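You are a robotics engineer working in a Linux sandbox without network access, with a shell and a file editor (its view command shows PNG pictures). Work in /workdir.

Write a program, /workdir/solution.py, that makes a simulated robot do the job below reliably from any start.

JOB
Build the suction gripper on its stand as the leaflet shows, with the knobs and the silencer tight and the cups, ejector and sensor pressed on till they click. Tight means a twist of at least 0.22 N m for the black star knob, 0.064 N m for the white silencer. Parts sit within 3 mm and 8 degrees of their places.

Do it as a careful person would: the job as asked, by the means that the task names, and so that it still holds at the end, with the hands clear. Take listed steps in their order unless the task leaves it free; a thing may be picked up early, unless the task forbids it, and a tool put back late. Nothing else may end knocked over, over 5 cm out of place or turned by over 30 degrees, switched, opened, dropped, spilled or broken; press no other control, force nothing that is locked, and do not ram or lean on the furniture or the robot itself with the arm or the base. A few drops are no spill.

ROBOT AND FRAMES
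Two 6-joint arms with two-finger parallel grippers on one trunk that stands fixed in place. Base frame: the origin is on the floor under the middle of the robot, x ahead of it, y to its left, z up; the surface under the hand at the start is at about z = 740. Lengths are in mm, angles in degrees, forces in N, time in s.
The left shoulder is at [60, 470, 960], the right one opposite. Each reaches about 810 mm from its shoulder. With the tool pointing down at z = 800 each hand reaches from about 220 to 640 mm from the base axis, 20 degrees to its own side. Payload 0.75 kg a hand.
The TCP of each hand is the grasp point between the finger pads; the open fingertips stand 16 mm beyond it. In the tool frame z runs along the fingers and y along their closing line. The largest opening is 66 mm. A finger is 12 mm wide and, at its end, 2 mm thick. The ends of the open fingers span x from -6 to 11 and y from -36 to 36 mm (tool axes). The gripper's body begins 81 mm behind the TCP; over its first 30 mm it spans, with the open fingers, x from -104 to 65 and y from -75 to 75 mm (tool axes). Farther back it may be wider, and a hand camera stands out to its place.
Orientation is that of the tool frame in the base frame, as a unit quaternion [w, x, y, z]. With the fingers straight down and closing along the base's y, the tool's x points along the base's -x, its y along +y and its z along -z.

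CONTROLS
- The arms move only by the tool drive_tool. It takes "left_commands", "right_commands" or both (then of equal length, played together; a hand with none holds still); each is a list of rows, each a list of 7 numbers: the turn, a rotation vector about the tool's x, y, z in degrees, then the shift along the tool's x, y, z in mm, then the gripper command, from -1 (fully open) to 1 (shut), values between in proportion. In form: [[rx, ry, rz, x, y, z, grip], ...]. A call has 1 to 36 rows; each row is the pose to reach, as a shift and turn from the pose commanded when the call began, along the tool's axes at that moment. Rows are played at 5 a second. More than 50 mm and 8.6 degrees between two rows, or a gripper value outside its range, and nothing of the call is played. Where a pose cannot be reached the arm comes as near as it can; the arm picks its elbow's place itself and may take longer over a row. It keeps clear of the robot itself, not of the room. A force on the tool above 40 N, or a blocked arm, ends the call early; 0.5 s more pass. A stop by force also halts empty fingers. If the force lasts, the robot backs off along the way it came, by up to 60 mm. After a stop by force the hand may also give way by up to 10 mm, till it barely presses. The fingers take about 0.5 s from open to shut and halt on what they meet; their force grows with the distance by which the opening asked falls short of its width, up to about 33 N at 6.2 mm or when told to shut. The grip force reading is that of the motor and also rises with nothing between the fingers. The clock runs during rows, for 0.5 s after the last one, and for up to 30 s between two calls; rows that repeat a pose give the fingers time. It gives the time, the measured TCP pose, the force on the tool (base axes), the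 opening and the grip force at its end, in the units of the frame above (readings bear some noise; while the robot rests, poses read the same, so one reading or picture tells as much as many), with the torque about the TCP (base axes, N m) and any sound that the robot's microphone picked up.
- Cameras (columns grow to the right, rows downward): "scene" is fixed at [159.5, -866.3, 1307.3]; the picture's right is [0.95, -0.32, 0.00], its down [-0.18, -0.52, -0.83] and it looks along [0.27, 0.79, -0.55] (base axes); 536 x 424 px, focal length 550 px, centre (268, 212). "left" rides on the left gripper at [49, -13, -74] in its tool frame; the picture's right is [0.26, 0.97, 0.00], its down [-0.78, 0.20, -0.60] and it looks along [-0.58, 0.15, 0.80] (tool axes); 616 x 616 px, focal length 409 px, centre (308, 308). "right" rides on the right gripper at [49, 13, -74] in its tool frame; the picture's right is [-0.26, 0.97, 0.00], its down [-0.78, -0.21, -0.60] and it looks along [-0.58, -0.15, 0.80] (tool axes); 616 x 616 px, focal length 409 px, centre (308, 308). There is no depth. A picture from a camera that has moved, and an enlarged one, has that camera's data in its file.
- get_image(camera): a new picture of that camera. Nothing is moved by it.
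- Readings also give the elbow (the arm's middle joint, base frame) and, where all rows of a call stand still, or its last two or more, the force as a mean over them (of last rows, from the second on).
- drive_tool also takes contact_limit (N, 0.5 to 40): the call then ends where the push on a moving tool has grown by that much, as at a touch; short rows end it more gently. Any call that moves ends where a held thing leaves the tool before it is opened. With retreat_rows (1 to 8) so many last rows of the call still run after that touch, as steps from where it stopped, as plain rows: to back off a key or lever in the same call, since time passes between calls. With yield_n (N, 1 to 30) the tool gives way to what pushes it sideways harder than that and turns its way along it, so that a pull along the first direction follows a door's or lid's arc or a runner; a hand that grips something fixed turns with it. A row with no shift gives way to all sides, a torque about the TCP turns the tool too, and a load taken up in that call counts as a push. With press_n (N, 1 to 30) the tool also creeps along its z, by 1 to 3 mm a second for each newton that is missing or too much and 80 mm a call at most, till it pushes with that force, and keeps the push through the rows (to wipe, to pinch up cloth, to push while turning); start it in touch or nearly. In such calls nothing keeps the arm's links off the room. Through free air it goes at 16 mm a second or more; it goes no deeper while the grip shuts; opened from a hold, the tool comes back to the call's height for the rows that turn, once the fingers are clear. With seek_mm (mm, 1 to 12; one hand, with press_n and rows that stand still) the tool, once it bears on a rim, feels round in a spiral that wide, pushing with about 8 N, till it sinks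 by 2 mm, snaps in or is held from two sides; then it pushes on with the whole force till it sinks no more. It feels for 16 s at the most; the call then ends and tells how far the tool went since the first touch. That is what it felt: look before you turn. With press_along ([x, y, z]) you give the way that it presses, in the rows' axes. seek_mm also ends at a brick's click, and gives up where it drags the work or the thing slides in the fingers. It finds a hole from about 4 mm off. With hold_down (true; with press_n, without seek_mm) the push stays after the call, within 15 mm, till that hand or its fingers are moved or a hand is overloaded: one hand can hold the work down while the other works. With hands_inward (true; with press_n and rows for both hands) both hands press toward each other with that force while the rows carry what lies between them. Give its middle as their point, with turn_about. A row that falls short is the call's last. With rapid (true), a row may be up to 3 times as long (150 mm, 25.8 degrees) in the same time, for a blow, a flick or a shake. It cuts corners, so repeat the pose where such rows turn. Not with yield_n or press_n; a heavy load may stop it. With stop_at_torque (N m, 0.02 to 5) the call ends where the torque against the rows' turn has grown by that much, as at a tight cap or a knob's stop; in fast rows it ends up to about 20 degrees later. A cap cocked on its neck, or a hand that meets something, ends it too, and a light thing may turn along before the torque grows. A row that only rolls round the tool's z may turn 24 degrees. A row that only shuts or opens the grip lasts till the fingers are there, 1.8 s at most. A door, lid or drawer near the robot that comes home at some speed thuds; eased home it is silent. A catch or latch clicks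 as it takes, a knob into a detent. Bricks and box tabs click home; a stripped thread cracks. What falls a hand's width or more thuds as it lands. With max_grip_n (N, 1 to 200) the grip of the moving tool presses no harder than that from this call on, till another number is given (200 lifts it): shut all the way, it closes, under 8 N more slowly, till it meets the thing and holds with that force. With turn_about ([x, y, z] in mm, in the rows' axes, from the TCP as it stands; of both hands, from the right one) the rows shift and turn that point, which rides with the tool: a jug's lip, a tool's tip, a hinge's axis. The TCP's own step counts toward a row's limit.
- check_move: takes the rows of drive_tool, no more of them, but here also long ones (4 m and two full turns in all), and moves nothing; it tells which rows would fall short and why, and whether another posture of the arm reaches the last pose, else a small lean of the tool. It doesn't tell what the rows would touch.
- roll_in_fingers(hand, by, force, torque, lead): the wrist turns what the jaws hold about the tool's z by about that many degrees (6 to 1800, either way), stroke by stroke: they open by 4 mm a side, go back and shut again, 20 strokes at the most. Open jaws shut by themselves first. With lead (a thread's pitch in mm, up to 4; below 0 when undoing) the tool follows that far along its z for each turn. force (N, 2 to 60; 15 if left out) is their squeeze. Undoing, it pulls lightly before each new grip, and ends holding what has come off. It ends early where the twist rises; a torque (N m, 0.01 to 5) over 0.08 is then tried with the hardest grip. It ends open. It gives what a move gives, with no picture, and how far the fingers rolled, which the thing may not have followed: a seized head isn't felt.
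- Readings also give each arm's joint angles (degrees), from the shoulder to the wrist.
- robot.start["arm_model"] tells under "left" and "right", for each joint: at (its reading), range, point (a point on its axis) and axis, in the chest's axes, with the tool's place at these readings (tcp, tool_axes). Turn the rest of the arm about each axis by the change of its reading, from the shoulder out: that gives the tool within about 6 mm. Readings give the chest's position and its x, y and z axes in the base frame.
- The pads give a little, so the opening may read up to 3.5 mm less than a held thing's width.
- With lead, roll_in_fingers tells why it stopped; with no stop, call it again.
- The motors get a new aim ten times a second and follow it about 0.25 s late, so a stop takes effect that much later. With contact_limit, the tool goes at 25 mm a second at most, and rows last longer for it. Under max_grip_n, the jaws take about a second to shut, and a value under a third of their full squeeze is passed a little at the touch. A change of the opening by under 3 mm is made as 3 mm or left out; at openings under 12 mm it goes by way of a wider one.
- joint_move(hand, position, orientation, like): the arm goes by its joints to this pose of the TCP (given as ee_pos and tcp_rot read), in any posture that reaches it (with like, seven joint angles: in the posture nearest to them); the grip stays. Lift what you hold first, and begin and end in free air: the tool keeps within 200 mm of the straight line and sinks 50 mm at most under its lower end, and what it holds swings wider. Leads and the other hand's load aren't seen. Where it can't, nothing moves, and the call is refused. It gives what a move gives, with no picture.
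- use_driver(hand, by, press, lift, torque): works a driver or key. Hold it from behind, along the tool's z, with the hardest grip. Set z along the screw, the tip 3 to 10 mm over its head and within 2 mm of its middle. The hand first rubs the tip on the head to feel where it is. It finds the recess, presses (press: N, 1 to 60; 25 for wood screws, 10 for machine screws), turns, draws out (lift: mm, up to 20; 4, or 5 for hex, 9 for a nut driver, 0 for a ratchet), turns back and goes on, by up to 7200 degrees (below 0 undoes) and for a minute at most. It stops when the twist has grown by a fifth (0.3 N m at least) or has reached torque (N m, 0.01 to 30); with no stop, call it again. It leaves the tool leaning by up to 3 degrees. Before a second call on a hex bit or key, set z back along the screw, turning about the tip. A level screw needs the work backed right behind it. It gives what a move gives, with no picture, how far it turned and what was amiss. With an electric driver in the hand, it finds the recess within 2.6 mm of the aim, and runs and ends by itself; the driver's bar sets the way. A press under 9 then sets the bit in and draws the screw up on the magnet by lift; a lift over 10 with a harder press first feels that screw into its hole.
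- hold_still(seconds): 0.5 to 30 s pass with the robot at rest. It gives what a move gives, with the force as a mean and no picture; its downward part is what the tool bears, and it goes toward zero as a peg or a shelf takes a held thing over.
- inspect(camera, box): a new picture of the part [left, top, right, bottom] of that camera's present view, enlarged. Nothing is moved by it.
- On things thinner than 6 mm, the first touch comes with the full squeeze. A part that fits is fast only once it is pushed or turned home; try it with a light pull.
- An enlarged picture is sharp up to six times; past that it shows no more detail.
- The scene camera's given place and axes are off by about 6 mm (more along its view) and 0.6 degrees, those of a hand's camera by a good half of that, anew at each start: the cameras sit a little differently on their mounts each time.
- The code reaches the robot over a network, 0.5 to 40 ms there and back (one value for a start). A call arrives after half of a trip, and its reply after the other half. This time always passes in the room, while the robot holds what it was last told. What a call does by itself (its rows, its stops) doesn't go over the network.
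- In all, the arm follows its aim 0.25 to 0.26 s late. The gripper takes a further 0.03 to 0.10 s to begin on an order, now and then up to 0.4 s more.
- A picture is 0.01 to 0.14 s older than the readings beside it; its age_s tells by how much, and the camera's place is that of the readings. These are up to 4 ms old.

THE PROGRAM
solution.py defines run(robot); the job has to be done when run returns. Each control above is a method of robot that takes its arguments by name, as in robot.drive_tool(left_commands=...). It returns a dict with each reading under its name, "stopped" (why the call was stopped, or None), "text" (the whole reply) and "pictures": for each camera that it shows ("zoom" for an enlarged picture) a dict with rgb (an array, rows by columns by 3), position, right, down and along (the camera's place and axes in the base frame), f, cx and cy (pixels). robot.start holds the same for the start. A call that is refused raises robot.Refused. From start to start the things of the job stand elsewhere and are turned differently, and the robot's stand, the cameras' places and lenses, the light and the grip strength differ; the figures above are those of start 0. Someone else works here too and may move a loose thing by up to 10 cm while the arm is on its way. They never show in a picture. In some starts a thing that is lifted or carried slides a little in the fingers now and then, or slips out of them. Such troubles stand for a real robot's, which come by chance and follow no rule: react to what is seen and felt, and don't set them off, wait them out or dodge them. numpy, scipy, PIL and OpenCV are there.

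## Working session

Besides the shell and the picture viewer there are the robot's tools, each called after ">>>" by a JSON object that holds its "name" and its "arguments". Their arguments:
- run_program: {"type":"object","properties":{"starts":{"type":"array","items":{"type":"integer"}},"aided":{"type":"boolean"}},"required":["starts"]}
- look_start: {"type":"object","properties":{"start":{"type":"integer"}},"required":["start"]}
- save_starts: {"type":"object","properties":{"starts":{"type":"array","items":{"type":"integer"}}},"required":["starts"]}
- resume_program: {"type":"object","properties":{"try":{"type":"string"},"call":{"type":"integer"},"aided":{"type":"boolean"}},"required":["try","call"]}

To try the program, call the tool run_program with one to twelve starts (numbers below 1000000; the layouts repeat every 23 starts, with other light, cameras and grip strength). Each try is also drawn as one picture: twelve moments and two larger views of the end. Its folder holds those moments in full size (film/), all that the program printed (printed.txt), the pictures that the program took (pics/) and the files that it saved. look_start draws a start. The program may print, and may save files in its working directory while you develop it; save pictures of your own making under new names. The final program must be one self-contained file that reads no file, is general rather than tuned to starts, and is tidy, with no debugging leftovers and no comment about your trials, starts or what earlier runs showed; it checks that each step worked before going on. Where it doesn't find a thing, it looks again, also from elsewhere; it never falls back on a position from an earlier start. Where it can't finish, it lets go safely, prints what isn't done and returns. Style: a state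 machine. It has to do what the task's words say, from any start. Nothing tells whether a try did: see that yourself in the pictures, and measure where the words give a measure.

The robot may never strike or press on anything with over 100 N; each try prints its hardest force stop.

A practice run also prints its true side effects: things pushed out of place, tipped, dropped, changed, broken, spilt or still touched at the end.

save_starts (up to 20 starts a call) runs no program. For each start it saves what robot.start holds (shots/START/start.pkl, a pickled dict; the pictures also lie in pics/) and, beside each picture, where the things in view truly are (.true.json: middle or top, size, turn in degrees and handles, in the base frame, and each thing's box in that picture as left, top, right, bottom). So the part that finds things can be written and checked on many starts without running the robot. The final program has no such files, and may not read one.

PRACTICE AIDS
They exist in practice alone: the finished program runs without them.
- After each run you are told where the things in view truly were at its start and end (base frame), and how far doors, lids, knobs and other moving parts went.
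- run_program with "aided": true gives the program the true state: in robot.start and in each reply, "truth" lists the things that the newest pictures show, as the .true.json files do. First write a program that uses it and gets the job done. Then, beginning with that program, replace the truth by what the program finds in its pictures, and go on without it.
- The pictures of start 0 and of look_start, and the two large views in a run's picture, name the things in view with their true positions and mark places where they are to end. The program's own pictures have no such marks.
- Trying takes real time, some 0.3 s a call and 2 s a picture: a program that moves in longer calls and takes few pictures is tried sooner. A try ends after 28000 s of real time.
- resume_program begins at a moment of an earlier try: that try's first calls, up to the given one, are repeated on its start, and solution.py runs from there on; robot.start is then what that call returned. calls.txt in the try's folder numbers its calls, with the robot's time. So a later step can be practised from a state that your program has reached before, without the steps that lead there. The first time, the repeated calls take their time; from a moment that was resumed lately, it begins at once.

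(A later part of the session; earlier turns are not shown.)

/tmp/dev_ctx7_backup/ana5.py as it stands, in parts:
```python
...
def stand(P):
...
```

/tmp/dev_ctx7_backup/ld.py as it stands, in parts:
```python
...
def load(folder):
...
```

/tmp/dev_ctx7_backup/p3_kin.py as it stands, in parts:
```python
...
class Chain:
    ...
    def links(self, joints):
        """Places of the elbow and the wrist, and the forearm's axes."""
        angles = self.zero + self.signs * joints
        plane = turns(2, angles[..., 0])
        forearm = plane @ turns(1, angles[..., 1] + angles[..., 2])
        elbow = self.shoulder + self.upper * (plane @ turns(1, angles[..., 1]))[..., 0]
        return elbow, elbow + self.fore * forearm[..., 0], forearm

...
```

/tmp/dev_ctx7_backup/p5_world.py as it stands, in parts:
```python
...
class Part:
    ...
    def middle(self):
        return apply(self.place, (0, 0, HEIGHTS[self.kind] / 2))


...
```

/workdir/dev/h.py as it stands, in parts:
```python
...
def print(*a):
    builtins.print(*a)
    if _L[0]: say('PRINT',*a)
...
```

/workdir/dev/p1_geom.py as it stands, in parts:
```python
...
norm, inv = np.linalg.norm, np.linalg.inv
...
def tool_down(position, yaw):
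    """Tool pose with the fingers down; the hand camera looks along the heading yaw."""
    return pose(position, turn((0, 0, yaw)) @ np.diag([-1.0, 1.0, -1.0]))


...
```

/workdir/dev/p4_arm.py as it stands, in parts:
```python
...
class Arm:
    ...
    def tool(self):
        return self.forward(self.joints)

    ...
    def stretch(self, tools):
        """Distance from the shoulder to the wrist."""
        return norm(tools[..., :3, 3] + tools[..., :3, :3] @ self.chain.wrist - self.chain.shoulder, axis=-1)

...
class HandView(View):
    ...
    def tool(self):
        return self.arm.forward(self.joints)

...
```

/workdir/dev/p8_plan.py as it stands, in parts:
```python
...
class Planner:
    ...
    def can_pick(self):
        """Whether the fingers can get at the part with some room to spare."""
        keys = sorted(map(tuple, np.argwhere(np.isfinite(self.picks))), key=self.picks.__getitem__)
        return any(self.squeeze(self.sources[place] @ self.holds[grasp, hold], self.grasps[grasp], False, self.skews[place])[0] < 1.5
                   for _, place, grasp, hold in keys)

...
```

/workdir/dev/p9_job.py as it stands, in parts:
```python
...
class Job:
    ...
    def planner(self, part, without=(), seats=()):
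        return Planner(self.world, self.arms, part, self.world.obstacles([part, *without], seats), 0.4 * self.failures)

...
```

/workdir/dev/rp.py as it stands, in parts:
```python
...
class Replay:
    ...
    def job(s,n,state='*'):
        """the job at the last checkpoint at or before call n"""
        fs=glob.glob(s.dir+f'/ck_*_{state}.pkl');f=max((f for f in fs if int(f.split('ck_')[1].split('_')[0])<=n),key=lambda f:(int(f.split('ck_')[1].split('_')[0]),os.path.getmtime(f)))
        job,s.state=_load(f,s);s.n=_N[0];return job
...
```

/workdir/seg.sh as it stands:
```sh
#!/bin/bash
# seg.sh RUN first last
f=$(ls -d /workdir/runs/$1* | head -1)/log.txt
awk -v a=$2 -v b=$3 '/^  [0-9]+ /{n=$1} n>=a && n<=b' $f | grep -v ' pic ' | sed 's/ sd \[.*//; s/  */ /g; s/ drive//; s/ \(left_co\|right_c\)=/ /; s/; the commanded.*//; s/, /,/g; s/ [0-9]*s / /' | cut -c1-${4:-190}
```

```bash
cd /workdir; for s in 9 15 1 13 0; do python3 sm.py 036_start$s | sed 's/ b-\?[0-9]*:[0-9.]*//g; s/ \(part\|stand\|base\|seated\|load0\?\)[0-9]*\/[0-9]*//g; s/ h-\?[0-9.]*,[-0-9.]*,[-0-9.]*//g' | cut -c1-230 | awk -v s=$s '/^==/{n++} n==1' ; done 2>&1 | head -90
```

```text
== 036_start9
Rarm@44 r0 w26.. IN0.8,-0.0,16.2 V0.3,0.2,-1.4
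Larm@68 l0 w26.. IN0.1,-0.8,15.0 V-0.2,0.1,-0.8
Rknob@90 r0 w32.. IN-0.3,0.9,7.7 V-0.2,0.2,0.4
Lknob@193 r-15 w33 pm-2.5,-0.6,1.5.. IN-0.1,-0.6,7.5 !the hand does not settle round the RECOVER V-0.8,-1.0,7.4 !the hand does not settle round the RECOVER V-0.7,-0.2,5.9 !the hand does not settle round the RECOVER V-1.1,1.1,3.1 !
== 036_start15
Larm@48 l0 w25.. IN0.5,-0.0,16.2 V0.1,-0.2,-0.9
Rarm@73 r0 w25.. IN0.4,0.4,16.3 V-0.2,-0.4,-0.7
Lknob@97 !no grasp is within reach RECOVER
Lknob@99 !no grasp is within reach RECOVER
Lknob@101 !no grasp is within reach RECOVER
Lknob@103 !no grasp is within reach RECOVER FINISH !left star knob, right star knob, s !PRINT done 107 2 cpu 63 MB 357
== 036_start1
Larm@46 r-138 w17. DOWN
Larm@67 l0 w26.. IN0.7,0.1,16.9 V0.6,0.2,-1.5
Rarm@89 l15 w14. DOWN
Rarm@113 r-22 w7. DOWN mv-3.3,-1.1,-2.4
Rarm@131 r0 w26 pm0.3,1.2,2.3.. IN0.1,0.3,17.9 V-0.1,0.1,-0.7
Rknob@155 r0 w32... IN-0.1,1.0,7.6 V0.0,0.2,0.5
Lknob@259 l-4 w33.. IN0.0,-0.9,7.0 V0.1,-0.8,-0.3
sensor@367 r-90 w16. DOWN mv-1.8,-7.0,-1.0
sensor@386 r-42 w16 pm-2.3,0.1,-0.7. DOWN mv3.7,1.8,-0.9
sensor@404 r-8 w16.. IN-0.5,0.2,5.2 <snap 16.14> V-0.4,-0.0,0.3
ejector@429 l-52 !the part is not where it was RECOVER
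ejector@437 !the part is not where it was RECOVER LOOK_ROUND
ejector@445 l-52 w55 pm2.4,1.8,0.2. DOWN
ejector@468 l-4 w21.. IN0.9,-1.2,4.1 IN0.8,-1.2,3.9 IN0.3,-0.1,1.6 <snap 24.43> V-0.3,-0.2,-1.1
silencer@508 r90 w16. DOWN
silencer@529 l-52 w16. DOWN mv3.2,-3.5,-0.2
silencer@552 l0 w16.. IN0.3,-0.1,3.9 <pop 3.5> THUMB !the part does not click RECOVER THUMB !the part does not click RECOVER THUMB !the part does not click RECOVER THUMB !the part does not click RECOVER FINISH !silencer, left far 
== 036_start13
Larm@42 l0 w25.. IN1.4,-0.6,17.0 V0.5,0.3,-0.8
Rarm@65 r0 w25.. IN-0.1,-0.7,17.0 V-0.2,-0.4,-0.6
Rknob@89 r0 w32.. IN0.0,1.0,7.5 V-0.2,0.4,0.4
Lknob@198 l-22 w33. DOWN
Lknob@220 l0 w33 pm-0.7,0.4,2.3.. IN-0.2,-0.8,7.4 V0.4,-0.6,0.1
sensor@316 r90 w16. DOWN mv-4.2,-2.8,0.4
sensor@337 l48 w16. DOWN
sensor@363 l-4 w16.. IN-0.8,0.8,6.3 <snap 18.4> V-0.3,-0.1,0.1
ejector@392 l-45 w55. DOWN
ejector@411 l0 w21.. IN-0.2,0.2,0.7 THUMB <snap 27.59> V0.3,0.0,-1.3
silencer@448 l-110 w16. DOWN
silencer@469 l52 w16. DOWN
silencer@489 l0 w16.. IN0.4,-0.4,2.2 <pop 0.0> <snap -0.86> V0.3,0.3,0.7
Lfar spring@564 l-8 w11.. IN0.2,-0.7,41.3 V-0.3,-0.1,-1.0
Rnear spring@586 r-8 w12.. IN-0.4,0.7,39.8 V-1.0,1.0,-0.7
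Lnear spring@610 l-15 w12.. IN0.7,-0.4,41.3 V-0.2,-0.1,-0.8
Rfar spring@633 r-22 w11 pm-2.2,0.2,0.8... IN1.1,1.0,39.8 V-0.4,-0.2,-1.2
Lnear collar@661 l0 w15... IN0.9,-0.1,25.3 IN0.1,-1.4,22.1 IN-1.6,0.4,19.2 V-1.1,-0.2,-1.6
Lfar collar@700 l0 w15.. IN-0.3,1.3,16.9 V-0.7,-0.2,0.4
Rnear collar@728 r-8 w15.. IN-1.7,0.4,18.7 V-1.4,0.9,-0.7
Rfar collar@756 r-22 w15 pm3.1,-0.2,0.8.. IN-0.1,0.2,19.1 V0.0,0.2,0.3
Rnear cup@775 r0 w18... IN-0.6,1.7,10.4 IN-3.2,-2.3,11.8 IN-0.6,0.3,12.1 !the part does not show in the fing RECOVER !the part does not show in the fing RECOVER !the part does not show in the fing RECOVER. DOWN
Rnear cup@824 r0 w18.. IN-0.3,1.6,11.0 IN0.1,2.0,9.4 THUMB <snap 19.38> V-1.5,-0.3,0.3
Lfar cup@862 l-4 w17... IN0.7,0.0,11.8 IN0.6,0.4,11.0 IN0.8,-0.8,11.2 IN-1.0,1.1,14.3 !the part does not show in the fing RECOVER !the part does not show in the fing RECOVER !the part does not show in the fing RECOVER. DOWN !the h
== 036_start0
Rarm@42 r0 w25.. IN0.7,0.5,16.9 V0.5,-0.6,-1.3
Larm@66 l0 w25.. IN0.7,-0.1,16.8 V-0.4,-0.3,-1.0
Lknob@88 l0 w33 pm0.9,-0.9,2.5... IN-0.4,-0.8,7.6 V-0.5,-0.9,-0.2
Rknob@193 r-38 w32. DOWN
Rknob@216 r0 w33.. IN-0.6,0.9,8.0 V-0.0,0.1,-0.1
sensor@317 r-90 w16 pm-1.2,-0.4,2.1. DOWN mv0.7,7.4,-0.1
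sensor@337 r-42 w16. DOWN
sensor@355 r0 w16 pm2.3,-0.2,1.5.. IN0.6,0.3,10.4 IN0.1,-0.4,3.2 <snap 19.9> V-0.3,0.3,0.5
ejector@384 l-90 w55. DOWN mv0.3,-3.3,1.1
ejector@406 l-42 w55. DOWN STOP(423:the arm was blocked (forearm on someth) !the hand does not settle over the  RECOVER. DOWN STOP(430:the arm was blocked (forearm on someth) !the hand does not settle over the  RECOVER STOP(432:th
ejector@444 l-45 w55. DOWN
ejector@462 l0 w21.. IN1.3,-0.9,6.4 IN1.7,-1.3,6.5 IN-0.2,-0.4,1.5 <snap 23.66> V0.1,-0.0,-0.7
silencer@501 r-132 w33. DOWN
silencer@522 r-42 w16. DOWN
silencer@543 l0 w16.. IN0.1,-0.9,5.8 V0.3,0.1,0.8
Rnear spring@620 r0 w12.. IN-0.6,0.4,39.4 V-1.1,0.7,-1.3
Lfar spring@644 l0 w11.. IN-0.6,-0.2,41.0 V-0.4,0.6,-0.3 V-0.7,-0.0,-0.0
Lnear spring@669 l-4 w11 pm-2.3,-0.8,-0.3.. IN0.2,-0.2,40.8 V0.0,0.4,-0.4
Rfar spring@690 r-15 w12... IN0.0,0.6,40.3 V-0.8,0.9,-1.5
Rnear collar@716 r0 w14.. IN0.5,0.9,24.2 IN1.0,1.7,24.3 IN-2.6,-0.0,17.4 V-1.2,1.4,-1.4
Lfar collar@747 l0 w15.. IN0.7,-0.7,23.9 IN1.0,-0.9,24.0 IN-1.6,1.3,19.6 V-1.7,-0.6,-1.2
Rfar collar@779 r-15 w14.. IN0.0,-0.1,17.4 V-0.1,-0.1,0.3
Lnear collar@803 l-15 w14.. IN-0.7,0.1,17.9 V-0.3,0.2,0.4
Rnear cup@831 r0 w18... IN0.8,0.4,11.8 IN1.2,0.9,11.5 IN-1.0,0.6,11.1 IN-2.1,0.1,2.3 <snap 14.67> V-1.2,1.9,-0.3
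Lfar cup@871 l0 w17.. IN1.2,-0.9,11.5 IN1.4,-1.0,11.0 IN0.5,-2.7,11.6 IN0.7,-2.8,11.9 !the part does not show in the fing RECOVER !the part does not show in the fing RECOVER !the part does not show in the fing RECOVER. DOWN mv0.2,
Lfar cup@921 l0 w18.. IN0.0,-0.2,9.5 IN-0.5,0.3,1.8 <snap 20.23> V0.6,-0.6,0.7
Rfar cup@949 r-4 w17.. IN0.1,-0.4,10.3 IN-0.4,-0.8,3.0 <snap 20.81> V-1.9,-0.2,1.3
Lnear cup@977 l-4 w17.. IN-0.4,1.0,7.3 <snap 12.45> V-0.7,-0.5,1.8 FINISH !PRINT The suction gripper is built !PRINT done 1005 19 cpu 177 MB 352
```

```bash
cd /workdir; ./seg.sh 036_start0 419 440 260 | grep -v "sup 0\|in hand\|OFFSET"; cat dev/p7_travel.py; sed -n 1,66p dev/p3_kin.py | grep -n "def \|\"\"\""
```

```text
set_down ejector @419
 420 l 9 p[533.6,538.2,766.5] F[-9.59,-7.42,4.94] M[-0.07,0.09,0.03] w55.0 g32.9 the left forearm leant on something,up to 18 N
 421 l 10 p[532.3,538.8,768.0] F[-13.55,-12.56,5.7] M[0.0,0.16,0.0] w55.0 g33.1 the left forearm leant on something,up to 19 N
 422 l 9 p[533.5,538.5,767.0] F[-15.69,-15.73,6.57] M[-0.06,0.1,0.03] w55.0 g33.2 the left forearm leant on something,up to 29 N
 423 l 9 p[524.8,536.5,769.4] F[-2.6,-1.8,1.6] M[-0.01,0.12,-0.01] w55.0 g32.7 stopped in row 4 (left hand): the arm was blocked (forearm on something outside)
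 PRINT ejector,set_down: the hand does not settle over the table
recover ejector @423
 424 l 8 p[523.7,535.0,796.0] F[11.58,4.39,-6.03] M[0.02,-0.2,0.02] w55.0 g32.9 
align ejector @424
 425 l 16 p[540.0,540.3,778.0] F[-8.5,-8.38,5.31] M[-0.01,0.18,0.05] w55.0 g32.8 the left forearm leant on something,up to 18 N
set_down ejector @426
 427 l 8 p[533.0,537.1,766.4] F[-9.12,-7.45,4.74] M[-0.06,0.13,0.01] w55.0 g33.4 the left forearm leant on something,up to 16 N
 428 l 10 p[532.1,537.7,767.2] F[-14.59,-13.86,6.41] M[-0.03,0.13,0.04] w55.0 g33.2 the left forearm leant on something,up to 23 N
 429 l 9 p[533.0,537.8,767.2] F[-13.48,-15.95,5.61] M[-0.08,0.1,0.07] w55.0 g33.0 the left forearm leant on something,up to 23 N
 430 l 9 p[524.8,535.3,769.5] F[-8.9,-5.1,1.3] M[0.19,0.05,0.04] w55.0 g33.1 stopped in row 4 (left hand): the arm was blocked (forearm on something outside)
 PRINT ejector,set_down: the hand does not settle over the table
recover ejector @430
 431 l 8 p[524.9,534.6,795.8] F[10.86,3.79,-5.88] M[0.02,-0.16,0.01] w55.0 g32.8 
align ejector @431
 432 l 16 p[542.0,538.6,794.9] F[4.6,2.1,-3.7] M[0.02,-0.1,0.09] w55.0 g33.1 stopped in row 11 (left hand): the arm was blocked
 PRINT ejector,align: the way is blocked
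recover ejector @432
 433 l 8 p[542.6,538.8,828.6] F[10.18,3.95,-5.44] M[-0.02,-0.17,0.03] w55.0 g32.9 
align ejector @433
 434 l 36 p[420.7,458.5,769.9] F[-9.8,1.4,2.6] M[-0.01,0.12,-0.09] w55.0 g32.8 
 435 l 5 p[421.6,458.1,769.3] F[-7.91,1.02,2.72] M[-0.01,0.13,-0.06] w55.0 g33.6 
set_down ejector @436
 437 l 9 p[417.4,458.4,760.0] F[-9.17,1.36,3.02] M[0.0,0.12,-0.09] w55.0 g33.2 
 438 l 9 p[417.6,455.2,760.1] F[-9.8,1.06,3.37] M[-0.01,0.12,-0.1] w55.0 g33.1 
 439 l 7 p[418.0,455.4,749.1] F[-9.17,0.99,8.46] M[-0.15,0.07,-0.04] w55.0 g32.5 
 440 l 3 p[418.1,455.4,748.9] F[-10.36,0.87,13.02] M[-0.21,0.05,-0.02] w55.0 g32.9 
 down miss [0.2 0.3 1.2]
release ejector @440


# ---------------------------------------------------------------- ways through free air

SIGHT = unit(np.array([-0.3, 0.0, 1.0]))  # a line of sight that the fingers leave free, in the tool frame
BERTH = 25.0  # clearance for fast moves, in which the soft joints cut corners


def facing(arm, point, lean=0.0, roll=0.0, sway=0.0):
    """Tool pose at a point: leaning away from the shoulder, swayed sideways and rolled about the fingers."""
    return tool_down(point, heading(point - arm.chain.shoulder)) @ spin(y=-lean) @ spin(x=sway) @ spin(z=roll)


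def viewpoint(arm, point, distance, lean=0.0, roll=0.0, sway=0.0):
    """Tool pose from which the camera sees a point at a distance."""
    return facing(arm, point, lean, roll, sway) @ shift(*-arm.mount[:3, 3] - distance * SIGHT)


def carried_points(arm):
    """Points on the hand and on its load, in the tool frame."""
    points = hand_points(max(arm.width, arm.opening))
    return points if arm.load is None else np.vstack([points, apply(arm.load.place, SKINS[arm.load.kind])])


def room(obstacles, points, enough):
    """Clearance of points from the obstacles and from the table."""
    return obstacles.clearance(points, min(enough, points[:, 2].min() - TABLE))


def lifted(arm, joints, height):
    """Joint angles for the tool raised to a height, and drawn in as far as the arm's reach asks."""
    tool = arm.forward(joints)
    tool[2, 3] = max(tool[2, 3], height)
    inward = unit((arm.chain.shoulder - tool[:3, 3]) * (1, 1, 0))
    options = arm.solve(np.array([shift(*inward * way) @ tool for way in range(0, 160, 8)]))
    options = options[np.isfinite(options[:, 0])]
    return options[0] if len(options) else joints


def route(arm, goal, obstacles):
    """Joint waypoints that go up, across at the lowest height that leaves a wide berth, and down."""
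    points, ways = carried_points(arm), []
    heights = arm.forward(np.array([arm.joints, goal]))[:, 2, 3]
    for height in [0] + [heights.min() + more for more in (40, 70, 100, 140, 190, 250, 320)]:
        start, end = (lifted(arm, joints, height) for joints in (arm.joints, goal))
        path = np.linspace(start, end, int(abs(end - start) @ [0.5, 0.4, 0.4, 0.2, 0.2, 0.1]) + 2)
        berth = min(room(obstacles, apply(tool, points), BERTH) for tool in arm.forward(path))
        ways.append((berth - 10 * (not arm.clear_of_robot(path[1:]).all()), height, start, end))
        if ways[-1][0] >= BERTH:
            break
    waypoints = [arm.joints, *max(ways)[2:], goal]
    return [b for a, b in zip(waypoints, waypoints[1:]) if abs(b - a).max() > 0.01] or [goal]
8:def turns(axis, angles):
9:    """Rotation matrices about one coordinate axis (0, 1 or 2) for an array of angles."""
20:    """Closed-form kinematics of one arm: waist, shoulder, elbow and a spherical wrist. Works on arrays of poses."""
22:    def __init__(self, model, chest):
37:    def links(self, joints):
38:        """Places of the elbow and the wrist, and the forearm's axes."""
45:    def forward(self, joints):
53:    def inverse(self, tools):
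54:        """Joint angles with the elbow up and the wrist bent forward; NaN where a pose is out of reach."""
```

```bash
cd /workdir; ./seg.sh 036_start1 563 660 150 | grep -v "sup 0\|in hand\|drift\|base \[" | awk '/heard|bite|thumb|PRINT|gripped|OFFSET/' | cut -c1-150 | head -70; cat bt.sh
```

```text
 OFFSET [ 2.9 -1.7 22.7] [-0.2 -1.2 0. ]
 OFFSET [ 0.1 0.1 13.2] [ 0.1 0.1 -0. ]
 OFFSET [ 0.3 -0.1 3.9] [ 0.2 0.1 -0. ]
 bite 906 0.10 [-1.9 -0.4 31.8] -0.32
 gripped [-1.1 -0.9 32.8]
 bite 563 0.17 [-1.1 -1. 31.9] -0.28
 gripped [-1. -0.8 32.8]
 bite 220 0.09 [-0.1 -0.8 31.9] -0.27
 gripped [-3.3 -0.8 35.2]
 bite 126 0.14 [-4.1 0.3 35. ] -0.32
 bite 108 0.13 [-4. 0.6 34.8] -0.18
 bite 90 0.16 [-3.9 0.9 34.7] -0.42
 bite 72 0.12 [-3. 1.6 34.7] -0.01
 608 l 4 p[449.7,59.4,850.9] F[-3.9,3.0,3.5] M[0.01,0.02,0.12] w16.5 g23.4 heard: pop
 bite 54 0.12 [-1.2 1. 34.8] -0.17
 bite 36 0.06 [-0.7 0.5 35.1] -0.20
 bite 18 0.11 [ 0.3 -0.3 36.2] -0.48
 gripped [ 1.3 0.6 31.3]
 bite 0 0.13 [ 2.1 0.3 31.3] -0.20
 gripped [ 4.6 -0.4 34.3]
 bite -18 0.23 [ 4. -0.4 34.3] -0.21
 gripped [ 2.6 -1. 32.4]
 bite -36 0.28 [ 1.9 -0.2 32.3] -0.47
thumb silencer @633
 PRINT silencer,thumb: the part does not click
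thumb silencer @645
 PRINT silencer,thumb: the part does not click
thumb silencer @655
#!/bin/bash
# bt.sh RUN from to : screw details
f=$(ls -d /workdir/runs/$1* | head -1)/log.txt
grep -E "bite|BITE|miss|gripped|heard|PRINT|VERIFY|stopped|^[a-z]|^ *move " $f | sed -n '/^screw/,$p' | sed 's/ drive.*\(heard\|stopped in\)/ \1/; s/  */ /g; s/\[ /[/g; s/regrip miss/rm/; s/settled miss/sm/; s/gripped/g/; s/; the commanded.*//' | tr '\n' ';' | sed 's/; bite/\nb/g; s/; XBITE/\nXBITE/g'| cut -c1-${4:-250} | sed -n "${2:-1},${3:-30}p"
```

```bash
cd /workdir; ./seg.sh 036_start1 603 645 130 | grep -v "sup 0\|in hand\|drift\|base \[\|miss"; grep -n "def in_range" -A14 dev/p5_world.py; cd dev; python3 - <<'E'
from rp import *
R=Replay('036_start0');job=R.job(423,'recover');a=job.arms[0];print(a.chain.links(a.joints)[:2],a.tool[:3,2],job.world.stand[:3,3],job.world.leaflet[:3,3])
R=Replay('036_start1')
for n in sorted(R.rec):
    r=R.rec[n][1]
    if n>500 and r.get('truth'): print(n,[(x['name'][:8],x['centre'],x['yaw'],x['tilt']) for x in r['truth'] if 'eject' in x['name'] or 'silen' in x['name']])
E
```

```text
 603 l 2 max_gri=25 p[451.9,56.5,851.3] F[3.0,-3.79,1.9] M[0.13,0.25,-0.04] w16.5 g24.0 
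 gripped [-3.3 -0.8 35.2]
 604 l 6 p[448.0,57.2,851.1] F[-11.4,9.9,0.1] M[-0.21,0.02,0.14] w16.5 g24.1 
 bite 126 0.14 [-4.1 0.3 35. ] -0.32
 605 l 4 p[447.6,58.0,850.9] F[2.2,-4.9,5.3] M[0.18,0.22,0.13] w16.5 g23.9 
 bite 108 0.13 [-4. 0.6 34.8] -0.18
 606 l 4 p[447.5,58.8,850.8] F[-8.4,8.0,2.1] M[-0.08,0.09,0.16] w16.5 g24.8 
 bite 90 0.16 [-3.9 0.9 34.7] -0.42
 607 l 4 p[448.0,59.1,850.8] F[-8.3,7.1,3.0] M[0.04,-0.15,0.12] w16.5 g24.0 
 bite 72 0.12 [-3. 1.6 34.7] -0.01
 608 l 4 p[449.7,59.4,850.9] F[-3.9,3.0,3.5] M[0.01,0.02,0.12] w16.5 g23.4 heard: pop
 bite 54 0.12 [-1.2 1. 34.8] -0.17
 609 l 4 p[450.4,59.7,851.1] F[-6.5,6.0,1.2] M[0.22,0.25,0.06] w16.5 g24.3 
 bite 36 0.06 [-0.7 0.5 35.1] -0.20
 610 l 4 p[451.4,59.3,852.3] F[-2.5,2.9,3.4] M[0.13,0.28,0.11] w16.5 g24.1 
 bite 18 0.11 [ 0.3 -0.3 36.2] -0.48
 611 l 2 p[452.8,58.3,853.1] F[-8.48,8.02,0.34] M[-0.08,0.02,0.1] w32.5 g0.1 
 612 l 3 p[455.6,55.8,854.4] F[2.0,-0.8,0.5] M[0.02,0.14,-0.09] w32.5 g0.1 
 613 l 2 p[454.9,55.9,854.6] F[-11.5,12.0,-0.6] M[-0.06,-0.13,-0.11] w32.5 g0.0 
 614 l 4 p[454.8,57.0,846.9] F[0.99,-1.18,2.95] M[0.04,0.12,-0.08] w32.5 g0.1 
 615 l 4 p[451.7,58.5,845.9] F[6.1,-6.33,-1.49] M[0.06,0.01,0.09] w32.5 g0.0 
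 616 l 3 p[451.8,59.1,846.9] F[-6.4,6.5,-1.0] M[-0.08,0.0,0.02] w32.5 g0.0 
 617 l 2 max_gri=25 p[451.8,58.0,847.4] F[0.53,-1.1,-0.77] M[-0.03,0.08,0.03] w16.5 g23.7 
 gripped [ 1.3 0.6 31.3]
 618 l 4 p[451.8,57.4,847.4] F[-0.7,0.1,-0.4] M[-0.03,0.07,0.13] w16.5 g23.8 
 bite 0 0.13 [ 2.1 0.3 31.3] -0.20
 619 l 2 p[452.6,57.6,849.0] F[-5.98,5.73,-1.31] M[-0.11,-0.01,0.05] w31.6 g0.0 
 620 l 1 p[452.7,57.5,849.1] F[-2.0,2.3,0.3] M[0.02,0.08,0.02] w31.6 g0.0 
 621 l 2 p[453.9,57.7,849.2] F[-1.7,2.6,-0.6] M[0.03,-0.01,-0.11] w31.6 g0.0 
 622 l 4 p[454.0,58.3,846.5] F[6.85,-7.31,0.56] M[-0.02,0.05,-0.01] w31.6 g0.0 
 623 l 3 p[454.8,58.0,851.0] F[-2.3,1.2,-0.4] M[0.03,0.09,0.02] w31.6 g0.0 
 624 l 2 max_gri=25 p[454.3,56.5,850.4] F[3.15,-4.49,1.85] M[0.18,0.07,0.08] w16.8 g21.7 
 gripped [ 4.6 -0.4 34.3]
 625 l 4 p[453.0,56.2,850.4] F[7.4,-8.3,1.3] M[0.15,0.1,0.23] w16.8 g21.2 
 bite -18 0.23 [ 4. -0.4 34.3] -0.21
 626 l 2 p[452.7,56.5,850.6] F[-1.78,1.13,-0.35] M[-0.1,-0.07,0.07] w31.6 g0.0 
 627 l 1 p[452.7,56.4,850.6] F[-5.0,4.9,-0.8] M[-0.01,0.1,0.04] w31.6 g0.0 
 628 l 2 p[455.1,57.0,852.1] F[-4.0,4.6,0.7] M[-0.12,-0.05,-0.12] w31.6 g0.1 
 629 l 4 p[453.8,57.4,849.3] F[0.93,-1.46,2.81] M[0.1,0.03,0.0] w31.6 g0.1 
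 630 l 4 p[453.3,58.2,847.4] F[2.32,-3.15,2.31] M[0.11,0.04,0.07] w31.6 g0.0 
 631 l 3 p[453.4,58.6,848.6] F[5.5,-5.0,-0.1] M[0.05,0.1,0.04] w31.6 g0.2 
 632 l 2 max_gri=25 p[453.5,58.2,848.5] F[3.4,-4.16,0.21] M[-0.02,0.1,0.01] w16.8 g22.8 
 gripped [ 2.6 -1. 32.4]
 633 l 4 p[452.2,57.8,848.4] F[-2.3,0.0,0.0] M[-0.06,0.08,0.28] w16.8 g22.9 
 bite -36 0.28 [ 1.9 -0.2 32.3] -0.47
thumb silencer @633
 634 l 2 p[452.9,57.6,848.4] F[1.22,-2.08,-0.01] M[0.07,0.12,0.1] w25.8 g0.1 
 635 l 8 p[453.6,57.5,883.6] F[0.6,-0.64,-4.54] M[-0.09,-0.04,-0.02] w25.8 g0.0 
 636 l 2 p[453.6,56.9,886.2] F[5.79,-6.27,-2.56] M[-0.05,-0.09,0.03] w0.0 g10.2 
 637 l 12 p[454.1,58.7,876.8] F[-2.41,3.06,1.79] M[-0.05,-0.13,-0.06] w0.0 g10.5 
 638 l 10 p[454.4,56.6,881.3] F[-3.33,3.98,1.81] M[0.03,-0.11,-0.12] w0.0 g10.4 
 639 l 7 p[455.0,56.0,868.4] F[1.23,-1.23,3.15] M[0.11,0.03,-0.02] w0.0 g10.3 
 640 l 3 p[455.2,55.9,867.9] F[7.22,-7.59,7.54] M[0.15,0.09,0.03] w0.0 g10.4 
 641 l 8 p[455.3,55.9,868.0] F[0.6,-0.65,10.84] M[0.04,0.08,-0.07] w0.0 g11.0 
 642 l 8 p[455.3,56.1,867.8] F[-2.37,2.17,16.31] M[-0.06,-0.1,-0.03] w0.0 g10.4 
 643 l 8 p[455.9,57.1,867.1] F[1.0,-1.03,22.62] M[0.01,-0.15,-0.03] w0.0 g10.8 
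 644 l 8 p[455.6,56.1,866.5] F[4.71,-5.0,29.61] M[0.22,0.14,-0.04] w0.0 g10.3 
 645 l 3 p[456.2,55.7,870.9] F[-9.0,9.3,-1.2] M[-0.1,-0.05,0.03] w0.0 g10.5 
 PRINT silencer,thumb: the part does not click
recover silencer @645
thumb silencer @645
134:    def in_range(self, points, margin=0.0):
135-        """Whether points lie in the region round the stand that is searched for parts."""
136-        return np.all(abs(apply(inv(self.stand), points)[..., :2] - (110, 0)) < np.add((310, 650), margin), axis=-1)
137-
138-    def wanted(self):
139-        """The cells where parts can lie in sight: not under the stand, nor behind the leaflet."""
140-        beside = (self.off_plate(CELLS) > 10) & self.in_range(CELLS, -15)
141-        on_leaflet = apply(inv(self.leaflet), CELLS)
142-        behind = (on_leaflet[..., 0] > -15) & (abs(on_leaflet[..., 1]) < SHEET[0] / 2 + 15 + 0.4 * on_leaflet[..., 0])
143-        return beside & ~behind
144-
145-    def cells_in(self, view):
146-        """Which cells of the table a picture shows well, and their pixels."""
147-        pixels = view.pixels(CELLS)
148-        sight = view.camera[:3, 3] - CELLS
(array([ 313.74,  572.54, 1096.52]), array([540.15, 664.04, 922.24])) [-0.06 -0.68 -0.73] [401.06 -17.58 740.  ] [680.35  28.93 740.  ]
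501 [('grey vac', [451.0, 58.0, 809.0], -91.0, 0)]
502 [('grey vac', [450.0, 58.0, 808.0], -91.0, 1)]
503 [('grey vac', [450.0, 59.0, 808.0], -91.0, 0)]
504 [('grey vac', [450.0, 59.0, 808.0], -91.0, 0)]
505 [('grey vac', [450.0, 59.0, 808.0], -91.0, 0)]
506 [('grey vac', [450.0, 59.0, 808.0], -91.0, 0)]
507 [('grey vac', [450.0, 59.0, 808.0], -91.0, 0)]
508 [('grey vac', [450.0, 59.0, 808.0], -91.0, 0)]
509 [('grey vac', [450.0, 59.0, 808.0], -91.0, 0)]
510 [('grey vac', [450.0, 59.0, 808.0], -91.0, 0)]
511 [('grey vac', [450.0, 59.0, 808.0], -91.0, 0)]
512 [('grey vac', [450.0, 59.0, 808.0], -91.0, 0)]
513 [('grey vac', [450.0, 59.0, 808.0], -91.0, 0)]
514 [('grey vac', [450.0, 59.0, 808.0], -91.0, 0)]
515 [('grey vac', [450.0, 59.0, 808.0], -91.0, 0)]
516 [('grey vac', [450.0, 59.0, 808.0], -91.0, 0)]
517 [('grey vac', [450.0, 59.0, 808.0], -91.0, 0)]
518 [('grey vac', [450.0, 59.0, 808.0], -91.0, 0)]
519 [('grey vac', [450.0, 59.0, 808.0], -91.0, 0)]
520 [('grey vac', [450.0, 59.0, 808.0], -91.0, 0)]
521 [('grey vac', [450.0, 59.0, 808.0], -91.0, 0)]
522 [('grey vac', [450.0, 59.0, 808.0], -91.0, 0)]
523 [('grey vac', [450.0, 59.0, 808.0], -91.0, 0)]
524 [('grey vac', [450.0, 59.0, 808.0], -91.0, 0)]
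525 [('grey vac', [450.0, 59.0, 808.0], -91.0, 0)]
526 [('grey vac', [450.0, 59.0, 808.0], -91.0, 0)]
527 [('grey vac', [450.0, 59.0, 808.0], -91.0, 0)]
528 [('grey vac', [450.0, 59.0, 808.0], -91.0, 0)]
529 [('grey vac', [450.0, 59.0, 808.0], -91.0, 0)]
530 [('grey vac', [450.0, 59.0, 808.0], -91.0, 0)]
531 [('grey vac', [450.0, 59.0, 808.0], -91.0, 0)]
532 [('grey vac', [450.0, 59.0, 808.0], -91.0, 0)]
533 [('grey vac', [450.0, 59.0, 808.0], -91.0, 0)]
534 [('grey vac', [450.0, 59.0, 808.0], -91.0, 0)]
535 [('grey vac', [450.0, 59.0, 808.0], -91.0, 0)]
536 [('grey vac', [450.0, 59.0, 808.0], -91.0, 0)]
537 [('grey vac', [450.0, 59.0, 808.0], -91.0, 0)]
538 [('grey vac', [450.0, 59.0, 808.0], -91.0, 0)]
539 [('grey vac', [450.0, 59.0, 808.0], -91.0, 0)]
540 [('grey vac', [450.0, 59.0, 808.0], -91.0, 0)]
541 [('grey vac', [450.0, 59.0, 808.0], -91.0, 0)]
542 [('grey vac', [450.0, 59.0, 808.0], -91.0, 0)]
543 [('grey vac', [450.0, 59.0, 808.0], -91.0, 0)]
544 [('grey vac', [450.0, 59.0, 808.0], -91.0, 0)]
545 [('grey vac', [450.0, 59.0, 808.0], -91.0, 0)]
546 [('grey vac', [450.0, 59.0, 808.0], -91.0, 0)]
547 [('grey vac', [450.0, 59.0, 808.0], -91.0, 0)]
548 [('grey vac', [450.0, 59.0, 808.0], -91.0, 0)]
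549 [('grey vac', [450.0, 59.0, 808.0], -91.0, 0)]
550 [('grey vac', [450.0, 59.0, 808.0], -91.0, 0)]
551 [('grey vac', [450.0, 59.0, 808.0], -91.0, 0)]
552 [('grey vac', [450.0, 59.0, 808.0], -91.0, 0)]
553 [('grey vac', [450.0, 59.0, 808.0], -91.0, 0)]
554 [('grey vac', [450.0, 59.0, 808.0], -91.0, 0)]
555 [('grey vac', [450.0, 59.0, 808.0], -91.0, 0)]
556 [('grey vac', [450.0, 59.0, 808.0], -91.0, 0)]
557 [('grey vac', [450.0, 59.0, 808.0], -91.0, 0)]
558 [('grey vac', [450.0, 59.0, 808.0], -91.0, 0)]
559 [('grey vac', [450.0, 59.0, 808.0], -91.0, 0)]
560 [('grey vac', [450.0, 59.0, 808.0], -91.0, 0)]
561 [('grey vac', [450.0, 59.0, 808.0], -91.0, 0)]
562 [('grey vac', [450.0, 59.0, 808.0], -91.0, 0)]
563 [('grey vac', [450.0, 59.0, 808.0], -91.0, 0)]
564 [('grey vac', [450.0, 59.0, 808.0], -91.0, 0)]
565 [('grey vac', [450.0, 59.0, 808.0], -91.0, 0)]
566 [('grey vac', [450.0, 59.0, 808.0], -91.0, 0)]
567 [('grey vac', [450.0, 59.0, 808.0], -91.0, 0)]
568 [('grey vac', [450.0, 59.0, 808.0], -91.0, 0)]
569 [('grey vac', [450.0, 59.0, 808.0], -91.0, 0)]
570 [('grey vac', [450.0, 59.0, 808.0], -91.0, 0)]
571 [('grey vac', [450.0, 59.0, 808.0], -91.0, 0)]
572 [('grey vac', [450.0, 59.0, 808.0], -91.0, 0)]
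573 [('grey vac', [450.0, 59.0, 808.0], -91.0, 0)]
574 [('grey vac', [450.0, 59.0, 808.0], -91.0, 0)]
575 [('grey vac', [450.0, 59.0, 808.0], -91.0, 0)]
576 [('grey vac', [450.0, 59.0, 808.0], -91.0, 0)]
577 [('grey vac', [450.0, 59.0, 808.0], -91.0, 0)]
578 [('grey vac', [450.0, 59.0, 808.0], -91.0, 0)]
579 [('grey vac', [450.0, 59.0, 808.0], -91.0, 0)]
580 [('grey vac', [450.0, 59.0, 808.0], -91.0, 0)]
581 [('grey vac', [450.0, 59.0, 808.0], -91.0, 0)]
582 [('grey vac', [451.0, 58.0, 808.0], -91.0, 0)]
583 [('grey vac', [450.0, 58.0, 808.0], -91.0, 0)]
584 [('grey vac', [450.0, 58.0, 808.0], -91.0, 0)]
585 [('grey vac', [450.0, 58.0, 808.0], -91.0, 0)]
586 [('grey vac', [450.0, 58.0, 808.0], -91.0, 0)]
587 [('grey vac', [450.0, 58.0, 808.0], -91.0, 0)]
588 [('grey vac', [450.0, 58.0, 808.0], -91.0, 0)]
589 [('grey vac', [450.0, 58.0, 808.0], -91.0, 0)]
590 [('grey vac', [450.0, 58.0, 808.0], -91.0, 0)]
591 [('grey vac', [450.0, 58.0, 808.0], -91.0, 0)]
592 [('grey vac', [450.0, 58.0, 808.0], -91.0, 0)]
593 [('grey vac', [451.0, 58.0, 808.0], -91.0, 0)]
594 [('grey vac', [450.0, 58.0, 808.0], -91.0, 0)]
595 [('grey vac', [450.0, 58.0, 808.0], -91.0, 0)]
596 [('grey vac', [450.0, 58.0, 808.0], -91.0, 0)]
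597 [('grey vac', [450.0, 58.0, 808.0], -91.0, 0)]
598 [('grey vac', [450.0, 58.0, 808.0], -91.0, 0)]
599 [('grey vac', [450.0, 58.0, 808.0], -91.0, 0)]
600 [('grey vac', [450.0, 58.0, 808.0], -91.0, 0)]
601 [('grey vac', [450.0, 58.0, 808.0], -91.0, 0)]
602 [('grey vac', [450.0, 58.0, 808.0], -91.0, 0)]
603 [('grey vac', [450.0, 58.0, 808.0], -91.0, 0)]
604 [('grey vac', [451.0, 58.0, 808.0], -91.0, 0)]
605 [('grey vac', [451.0, 58.0, 808.0], -91.0, 0)]
606 [('grey vac', [451.0, 58.0, 808.0], -91.0, 0)]
607 [('grey vac', [451.0, 57.0, 808.0], -91.0, 0)]
608 [('grey vac', [452.0, 57.0, 808.0], -90.0, 1)]
609 [('grey vac', [452.0, 57.0, 808.0], -90.0, 1)]
610 [('grey vac', [452.0, 56.0, 809.0], -90.0, 2)]
611 [('grey vac', [451.0, 58.0, 809.0], -90.0, 0)]
612 [('grey vac', [451.0, 58.0, 809.0], -90.0, 0)]
613 [('grey vac', [451.0, 58.0, 809.0], -90.0, 0)]
614 [('grey vac', [451.0, 58.0, 809.0], -90.0, 0)]
615 [('grey vac', [451.0, 58.0, 809.0], -90.0, 0)]
616 [('grey vac', [451.0, 58.0, 809.0], -90.0, 0)]
617 [('grey vac', [451.0, 58.0, 809.0], -90.0, 1)]
618 [('grey vac', [451.0, 57.0, 809.0], -90.0, 1)]
619 [('grey vac', [451.0, 57.0, 809.0], -90.0, 0)]
620 [('grey vac', [451.0, 57.0, 809.0], -90.0, 0)]
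621 [('grey vac', [451.0, 57.0, 809.0], -90.0, 0)]
622 [('grey vac', [451.0, 57.0, 809.0], -90.0, 0)]
623 [('grey vac', [451.0, 57.0, 809.0], -90.0, 0)]
624 [('grey vac', [452.0, 57.0, 809.0], -90.0, 2)]
625 [('grey vac', [451.0, 58.0, 809.0], -91.0, 2)]
626 [('grey vac', [451.0, 58.0, 809.0], -91.0, 0)]
627 [('grey vac', [451.0, 58.0, 809.0], -91.0, 0)]
628 [('grey vac', [451.0, 58.0, 809.0], -91.0, 0)]
629 [('grey vac', [451.0, 58.0, 809.0], -91.0, 0)]
630 [('grey vac', [451.0, 58.0, 809.0], -91.0, 0)]
631 [('grey vac', [451.0, 58.0, 809.0], -91.0, 0)]
632 [('grey vac', [452.0, 58.0, 810.0], -89.0, 3)]
633 [('grey vac', [451.0, 58.0, 810.0], -91.0, 2)]
634 [('grey vac', [451.0, 58.0, 809.0], -91.0, 0)]
635 [('grey vac', [451.0, 58.0, 809.0], -91.0, 0)]
636 [('grey vac', [451.0, 58.0, 809.0], -91.0, 0)]
637 [('grey vac', [451.0, 58.0, 809.0], -91.0, 0)]
638 [('grey vac', [451.0, 58.0, 809.0], -91.0, 0)]
639 [('grey vac', [451.0, 58.0, 809.0], -91.0, 0)]
640 [('grey vac', [451.0, 57.0, 809.0], -91.0, 0)]
641 [('grey vac', [451.0, 58.0, 809.0], -91.0, 0)]
642 [('grey vac', [451.0, 58.0, 809.0], -91.0, 0)]
643 [('grey vac', [451.0, 58.0, 808.0], -91.0, 1)]
644 [('grey vac', [451.0, 58.0, 807.0], -90.0, 0)]
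645 [('grey vac', [451.0, 58.0, 807.0], -90.0, 0)]
646 [('grey vac', [451.0, 58.0, 807.0], -90.0, 0)]
647 [('grey vac', [451.0, 58.0, 807.0], -90.0, 0)]
648 [('grey vac', [451.0, 58.0, 807.0], -90.0, 0)]
649 [('grey vac', [451.0, 58.0, 807.0], -90.0, 0)]
650 [('grey vac', [451.0, 58.0, 807.0], -90.0, 0)]
651 [('grey vac', [451.0, 58.0, 807.0], -90.0, 0)]
652 [('grey vac', [451.0, 58.0, 807.0], -90.0, 0)]
653 [('grey vac', [451.0, 58.0, 807.0], -90.0, 0)]
654 [('grey vac', [451.0, 58.0, 807.0], -90.0, 0)]
655 [('grey vac', [451.0, 58.0, 807.0], -90.0, 0)]
656 [('grey vac', [451.0, 58.0, 807.0], -90.0, 0)]
657 [('grey vac', [451.0, 58.0, 807.0], -90.0, 0)]
658 [('grey vac', [451.0, 58.0, 807.0], -90.0, 0)]
659 [('grey vac', [451.0, 58.0, 807.0], -90.0, 0)]
660 [('grey vac', [451.0, 58.0, 807.0], -90.0, 0)]
661 [('grey vac', [451.0, 58.0, 807.0], -90.0, 0)]
662 [('grey vac', [451.0, 58.0, 807.0], -90.0, 0)]
663 [('grey vac', [451.0, 58.0, 807.0], -90.0, 0)]
664 [('grey vac', [451.0, 58.0, 807.0], -90.0, 0)]
665 [('grey vac', [451.0, 58.0, 807.0], -90.0, 0)]
666 [('grey vac', [451.0, 58.0, 807.0], -90.0, 0)]
667 [('grey vac', [451.0, 58.0, 807.0], -90.0, 0)]
668 [('grey vac', [451.0, 58.0, 807.0], -90.0, 0)]
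669 [('grey vac', [451.0, 58.0, 807.0], -90.0, 0)]
670 [('grey vac', [451.0, 58.0, 807.0], -90.0, 0)]
671 [('grey vac', [451.0, 58.0, 807.0], -90.0, 0)]
672 [('grey vac', [451.0, 58.0, 807.0], -90.0, 0)]
673 [('grey vac', [451.0, 58.0, 807.0], -90.0, 0)]
674 [('grey vac', [451.0, 58.0, 807.0], -90.0, 0)]
675 [('grey vac', [451.0, 58.0, 808.0], -90.0, 0)]
676 [('grey vac', [451.0, 58.0, 807.0], -90.0, 0)]
677 [('grey vac', [451.0, 58.0, 807.0], -90.0, 0)]
678 [('grey vac', [451.0, 58.0, 807.0], -90.0, 0)]
679 [('grey vac', [451.0, 58.0, 807.0], -90.0, 0)]
```

```bash
cd /workdir/dev; python3 - <<'E'
from rp import *
import collections
R=Replay('036_start1')
for n in (608,643,644): r=R.rec[n][1];print(n,r.get('heard'),[l for l in r['text'].split('\n') if not l.startswith(('left_','right_','chest'))])
c=collections.Counter()
for run in glob.glob('/workdir/runs/03[2-6]*'):
    try: rec=pickle.load(open(run+'/rec.pkl','rb'))[0]
    except Exception: continue
    for n,k,r in rec:
        if r.get('heard'): c[str(r['heard'])]+=1
print(c)
E
cd ..; ./seg.sh 036_start1 486 507 130 | grep -v "sup 0\|in hand\|drift\|base \[\|miss"
```

```text
608 pop ['clock: 1284.9', "left joints allow a turn about the tool's z of: [180.0, -170.0]", 'heard: pop']
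643 None ['clock: 1335.2', "left joints allow a turn about the tool's z of: [170.0, -170.0]"]
644 None ['clock: 1337.3', "left joints allow a turn about the tool's z of: [170.0, -170.0]"]
Counter({'snap': 12, 'pop': 2})
 486 l 6 p[451.1,55.2,820.5] F[4.61,-4.34,10.35] M[0.23,0.2,-0.02] w20.9 g32.5 
 OFFSET [ 0.9 -1.2 4.1] [-0.3 -0.5 -0.4]
 488 l 5 p[451.1,55.3,820.4] F[2.81,-2.79,12.55] M[0.42,0.25,0.04] w20.9 g33.3 
 OFFSET [ 0.8 -1.2 3.9] [-0.5 -0.5 -0.3]
 490 l 5 p[451.2,55.3,829.2] F[0.74,-0.19,-5.31] M[-0.12,-0.03,-0.02] w20.9 g33.3 
align ejector @490
 491 l 16 p[448.9,55.1,839.2] F[0.85,-1.38,2.25] M[0.14,0.02,0.0] w20.9 g33.5 
 OFFSET [-1.6 -1.3 23.1] [-0.6 0.1 1. ]
 493 l 9 p[449.5,56.7,825.8] F[0.33,0.58,2.04] M[0.08,0.07,0.06] w20.9 g33.2 
 494 l 10 p[450.5,55.1,828.2] F[1.07,-1.02,2.52] M[0.12,0.03,0.08] w20.9 g32.7 
 495 l 10 p[451.0,56.9,828.6] F[1.4,-1.17,2.81] M[0.14,0.07,0.06] w20.9 g33.2 
 OFFSET [ 0.7 0.7 13.8] [-0.2 -0. -0.4]
insert ejector @496
 497 l 7 p[450.8,56.1,816.9] F[1.67,-2.53,6.17] M[0.3,0.1,0.08] w20.9 g32.6 
 OFFSET [ 0.3 -0.1 1.6] [ 0.1 -0. -0.6]
 499 l 3 p[450.9,56.0,816.8] F[4.76,-5.44,9.09] M[0.33,0.22,0.05] w20.9 g32.6 
 500 l 3 p[450.9,55.8,816.7] F[4.22,-4.29,10.84] M[0.41,0.21,0.07] w20.9 g33.1 
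press ejector @500
 501 l 8 p[450.9,55.8,816.5] F[2.88,-3.44,16.45] M[0.31,0.27,0.08] w20.9 g33.3 
 502 l 8 p[450.5,55.8,816.2] F[-2.33,1.97,19.52] M[0.18,0.2,0.05] w20.9 g33.1 
 503 l 8 p[450.4,56.3,815.3] F[-6.46,5.23,24.43] M[-0.01,0.15,0.09] w20.9 g32.9 heard: snap
 504 l 3 p[450.2,56.2,815.6] F[-1.6,1.4,-2.4] M[-0.15,0.0,0.01] w20.9 g33.0 
release ejector @504
 505 l 3 p[450.1,56.2,815.6] F[1.4,-2.7,-2.3] M[-0.1,0.14,0.04] w20.9 g32.7 
 506 l 2 p[450.6,56.6,815.7] F[0.86,-0.61,-1.59] M[-0.1,-0.02,0.02] w29.9 g0.1 
 507 l 7 p[451.0,56.4,845.4] F[-0.19,-0.53,-4.59] M[-0.13,-0.05,0.0] w29.9 g0.1 
verify ejector @507
```

```bash
cd /workdir; ./bt.sh 036_start9 22 60 330 | cut -c1-330 | tail -32; cd dev; python3 - <<'E'
from rp import *
R=Replay('036_start15');job=R.job(97,'approach');print(job.part.middle,job.part.place[:3,2],[(p.kind,p.middle.round()) for p in job.world.loose if norm(p.middle-job.part.middle)<90],job.world.stand[:3,3])
p=job.planner(job.part);print(np.isfinite(p.picks).sum((1,2,3)),p.can_pick())
print([(x['name'],x['centre']) for x in R.rec[98][1]['truth'] if 'knob' in x['name']])
R=Replay('036_start9');job=R.job(230,'screw');print(job.world.stand[:3,3],job.move.arm.stretch(job.target),[a.stretch(tool_down(job.goal[:3,3]+(0,0,12),0)) for a in job.arms])
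E
```

```text
b 1706 0.05 [4.5 0.2 25. ] 0.41; rm [1.7 -1. 2.3]; sm [0.6 -0.9 -2.2]; sm [2.6 0.9 8. ]; sm [-1.1 -3.3 -6.4]; PRINT left star knob, screw: the hand does not settle round the part;recover left star knob @274;release left star knob @274;verify left star knob @277; VERIFY [0.1 -0.4 -13.3 -0.7 -0.2 5.9];retake left star knob @278;sc
b 1617 0.07 [7.9 -0.2 29.2] 0.20; rm [2.8 -0.2 -0.4]; sm [1.7 -0.8 -3.5]; sm [1. -0.7 -0.2]; g [7. 0.2 30. ]
b 1528 0.04 [7.5 0.1 29.6] -0.01; rm [2.1 -1.1 2.6]; sm [0.8 -1.3 0.8]; g [7.1 -0.2 29.7]
b 1439 0.09 [6.6 -0.3 29.4] 0.16; rm [1.2 -0.4 2.9]; sm [-1.6 -0.1 -1.9]; sm [-0.5 0.8 0.7]; g [13.9 1. 33.6]
b 1350 0.24 [13.9 -0.1 33.1] 0.75; rm [1.6 0.5 2.4]; sm [0.5 -0.6 -1.4]; g [6.7 -0.2 25. ]
b 1261 0.12 [4.9 -0.2 24.9] 0.83; rm [2.5 -0.2 2.8]; sm [0.1 1. 1.2]; g [10.7 0.6 30.4]
b 1172 0.12 [10.8 -0. 29.8] 0.40; rm [0.7 0. 2.7]; sm [-0.1 -1.4 -6.8]; sm [0.7 0.2 0.7]; g [10.4 0.6 32. ]
b 1083 0.10 [10.9 0. 31.2] 0.31; rm [1.6 -0.6 1.7]; sm [0.3 -0.9 -3. ]; sm [0.6 -0.4 0.8]; g [7.7 -0.7 26. ]
b 994 0.04 [6.6 -0.1 25.9] 0.49; rm [1.4 -0.4 2.8]; sm [1.5 0.2 1.4]; sm [1.3 -1.1 2.4]; sm [1.9 0.7 1.8]; g [7.1 -0.5 23.9]
b 905 0.12 [5. 0.2 23.5] 0.84; rm [1.6 -0.7 0.3]; sm [2.1 -0.5 -2. ]; sm [-0.7 -2.1 -0.3]; sm [2.8 1.3 3.4]; PRINT left star knob, screw: the hand does not settle round the part;recover left star knob @361;release left star knob @361;verify left star knob @364; VERIFY [-0.2 -0.4 22.7 -1.1 1.1 3.1];retake left star knob @365;scre
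b 816 0.10 [11. -0.2 31.1] 0.74; rm [0.7 0.2 2.5]; sm [0.9 0.3 3.2]; sm [1.3 0.9 1.2]; sm [0.3 -1.4 -5.4]; PRINT left star knob, screw: the hand does not settle round the part;recover left star knob @386;finish left star knob @388;report left star knob @390; PRINT Not done: left star knob, sensor, ejector, silencer, left far spr
[230.08  25.46 752.88] [-0.01 -0.01 -1.  ] [('knob', array([230.,  25., 753.]))] [349.42  31.37 740.  ]
[0 0] False
[('black star knob', [499.0, -9.0, 753.0]), ('black star knob', [233.0, 28.0, 753.0])]
[349.21 -23.15 740.  ] 576.6798138783266 [np.float64(484.9522498253079), np.float64(630.1412883837515)]
```

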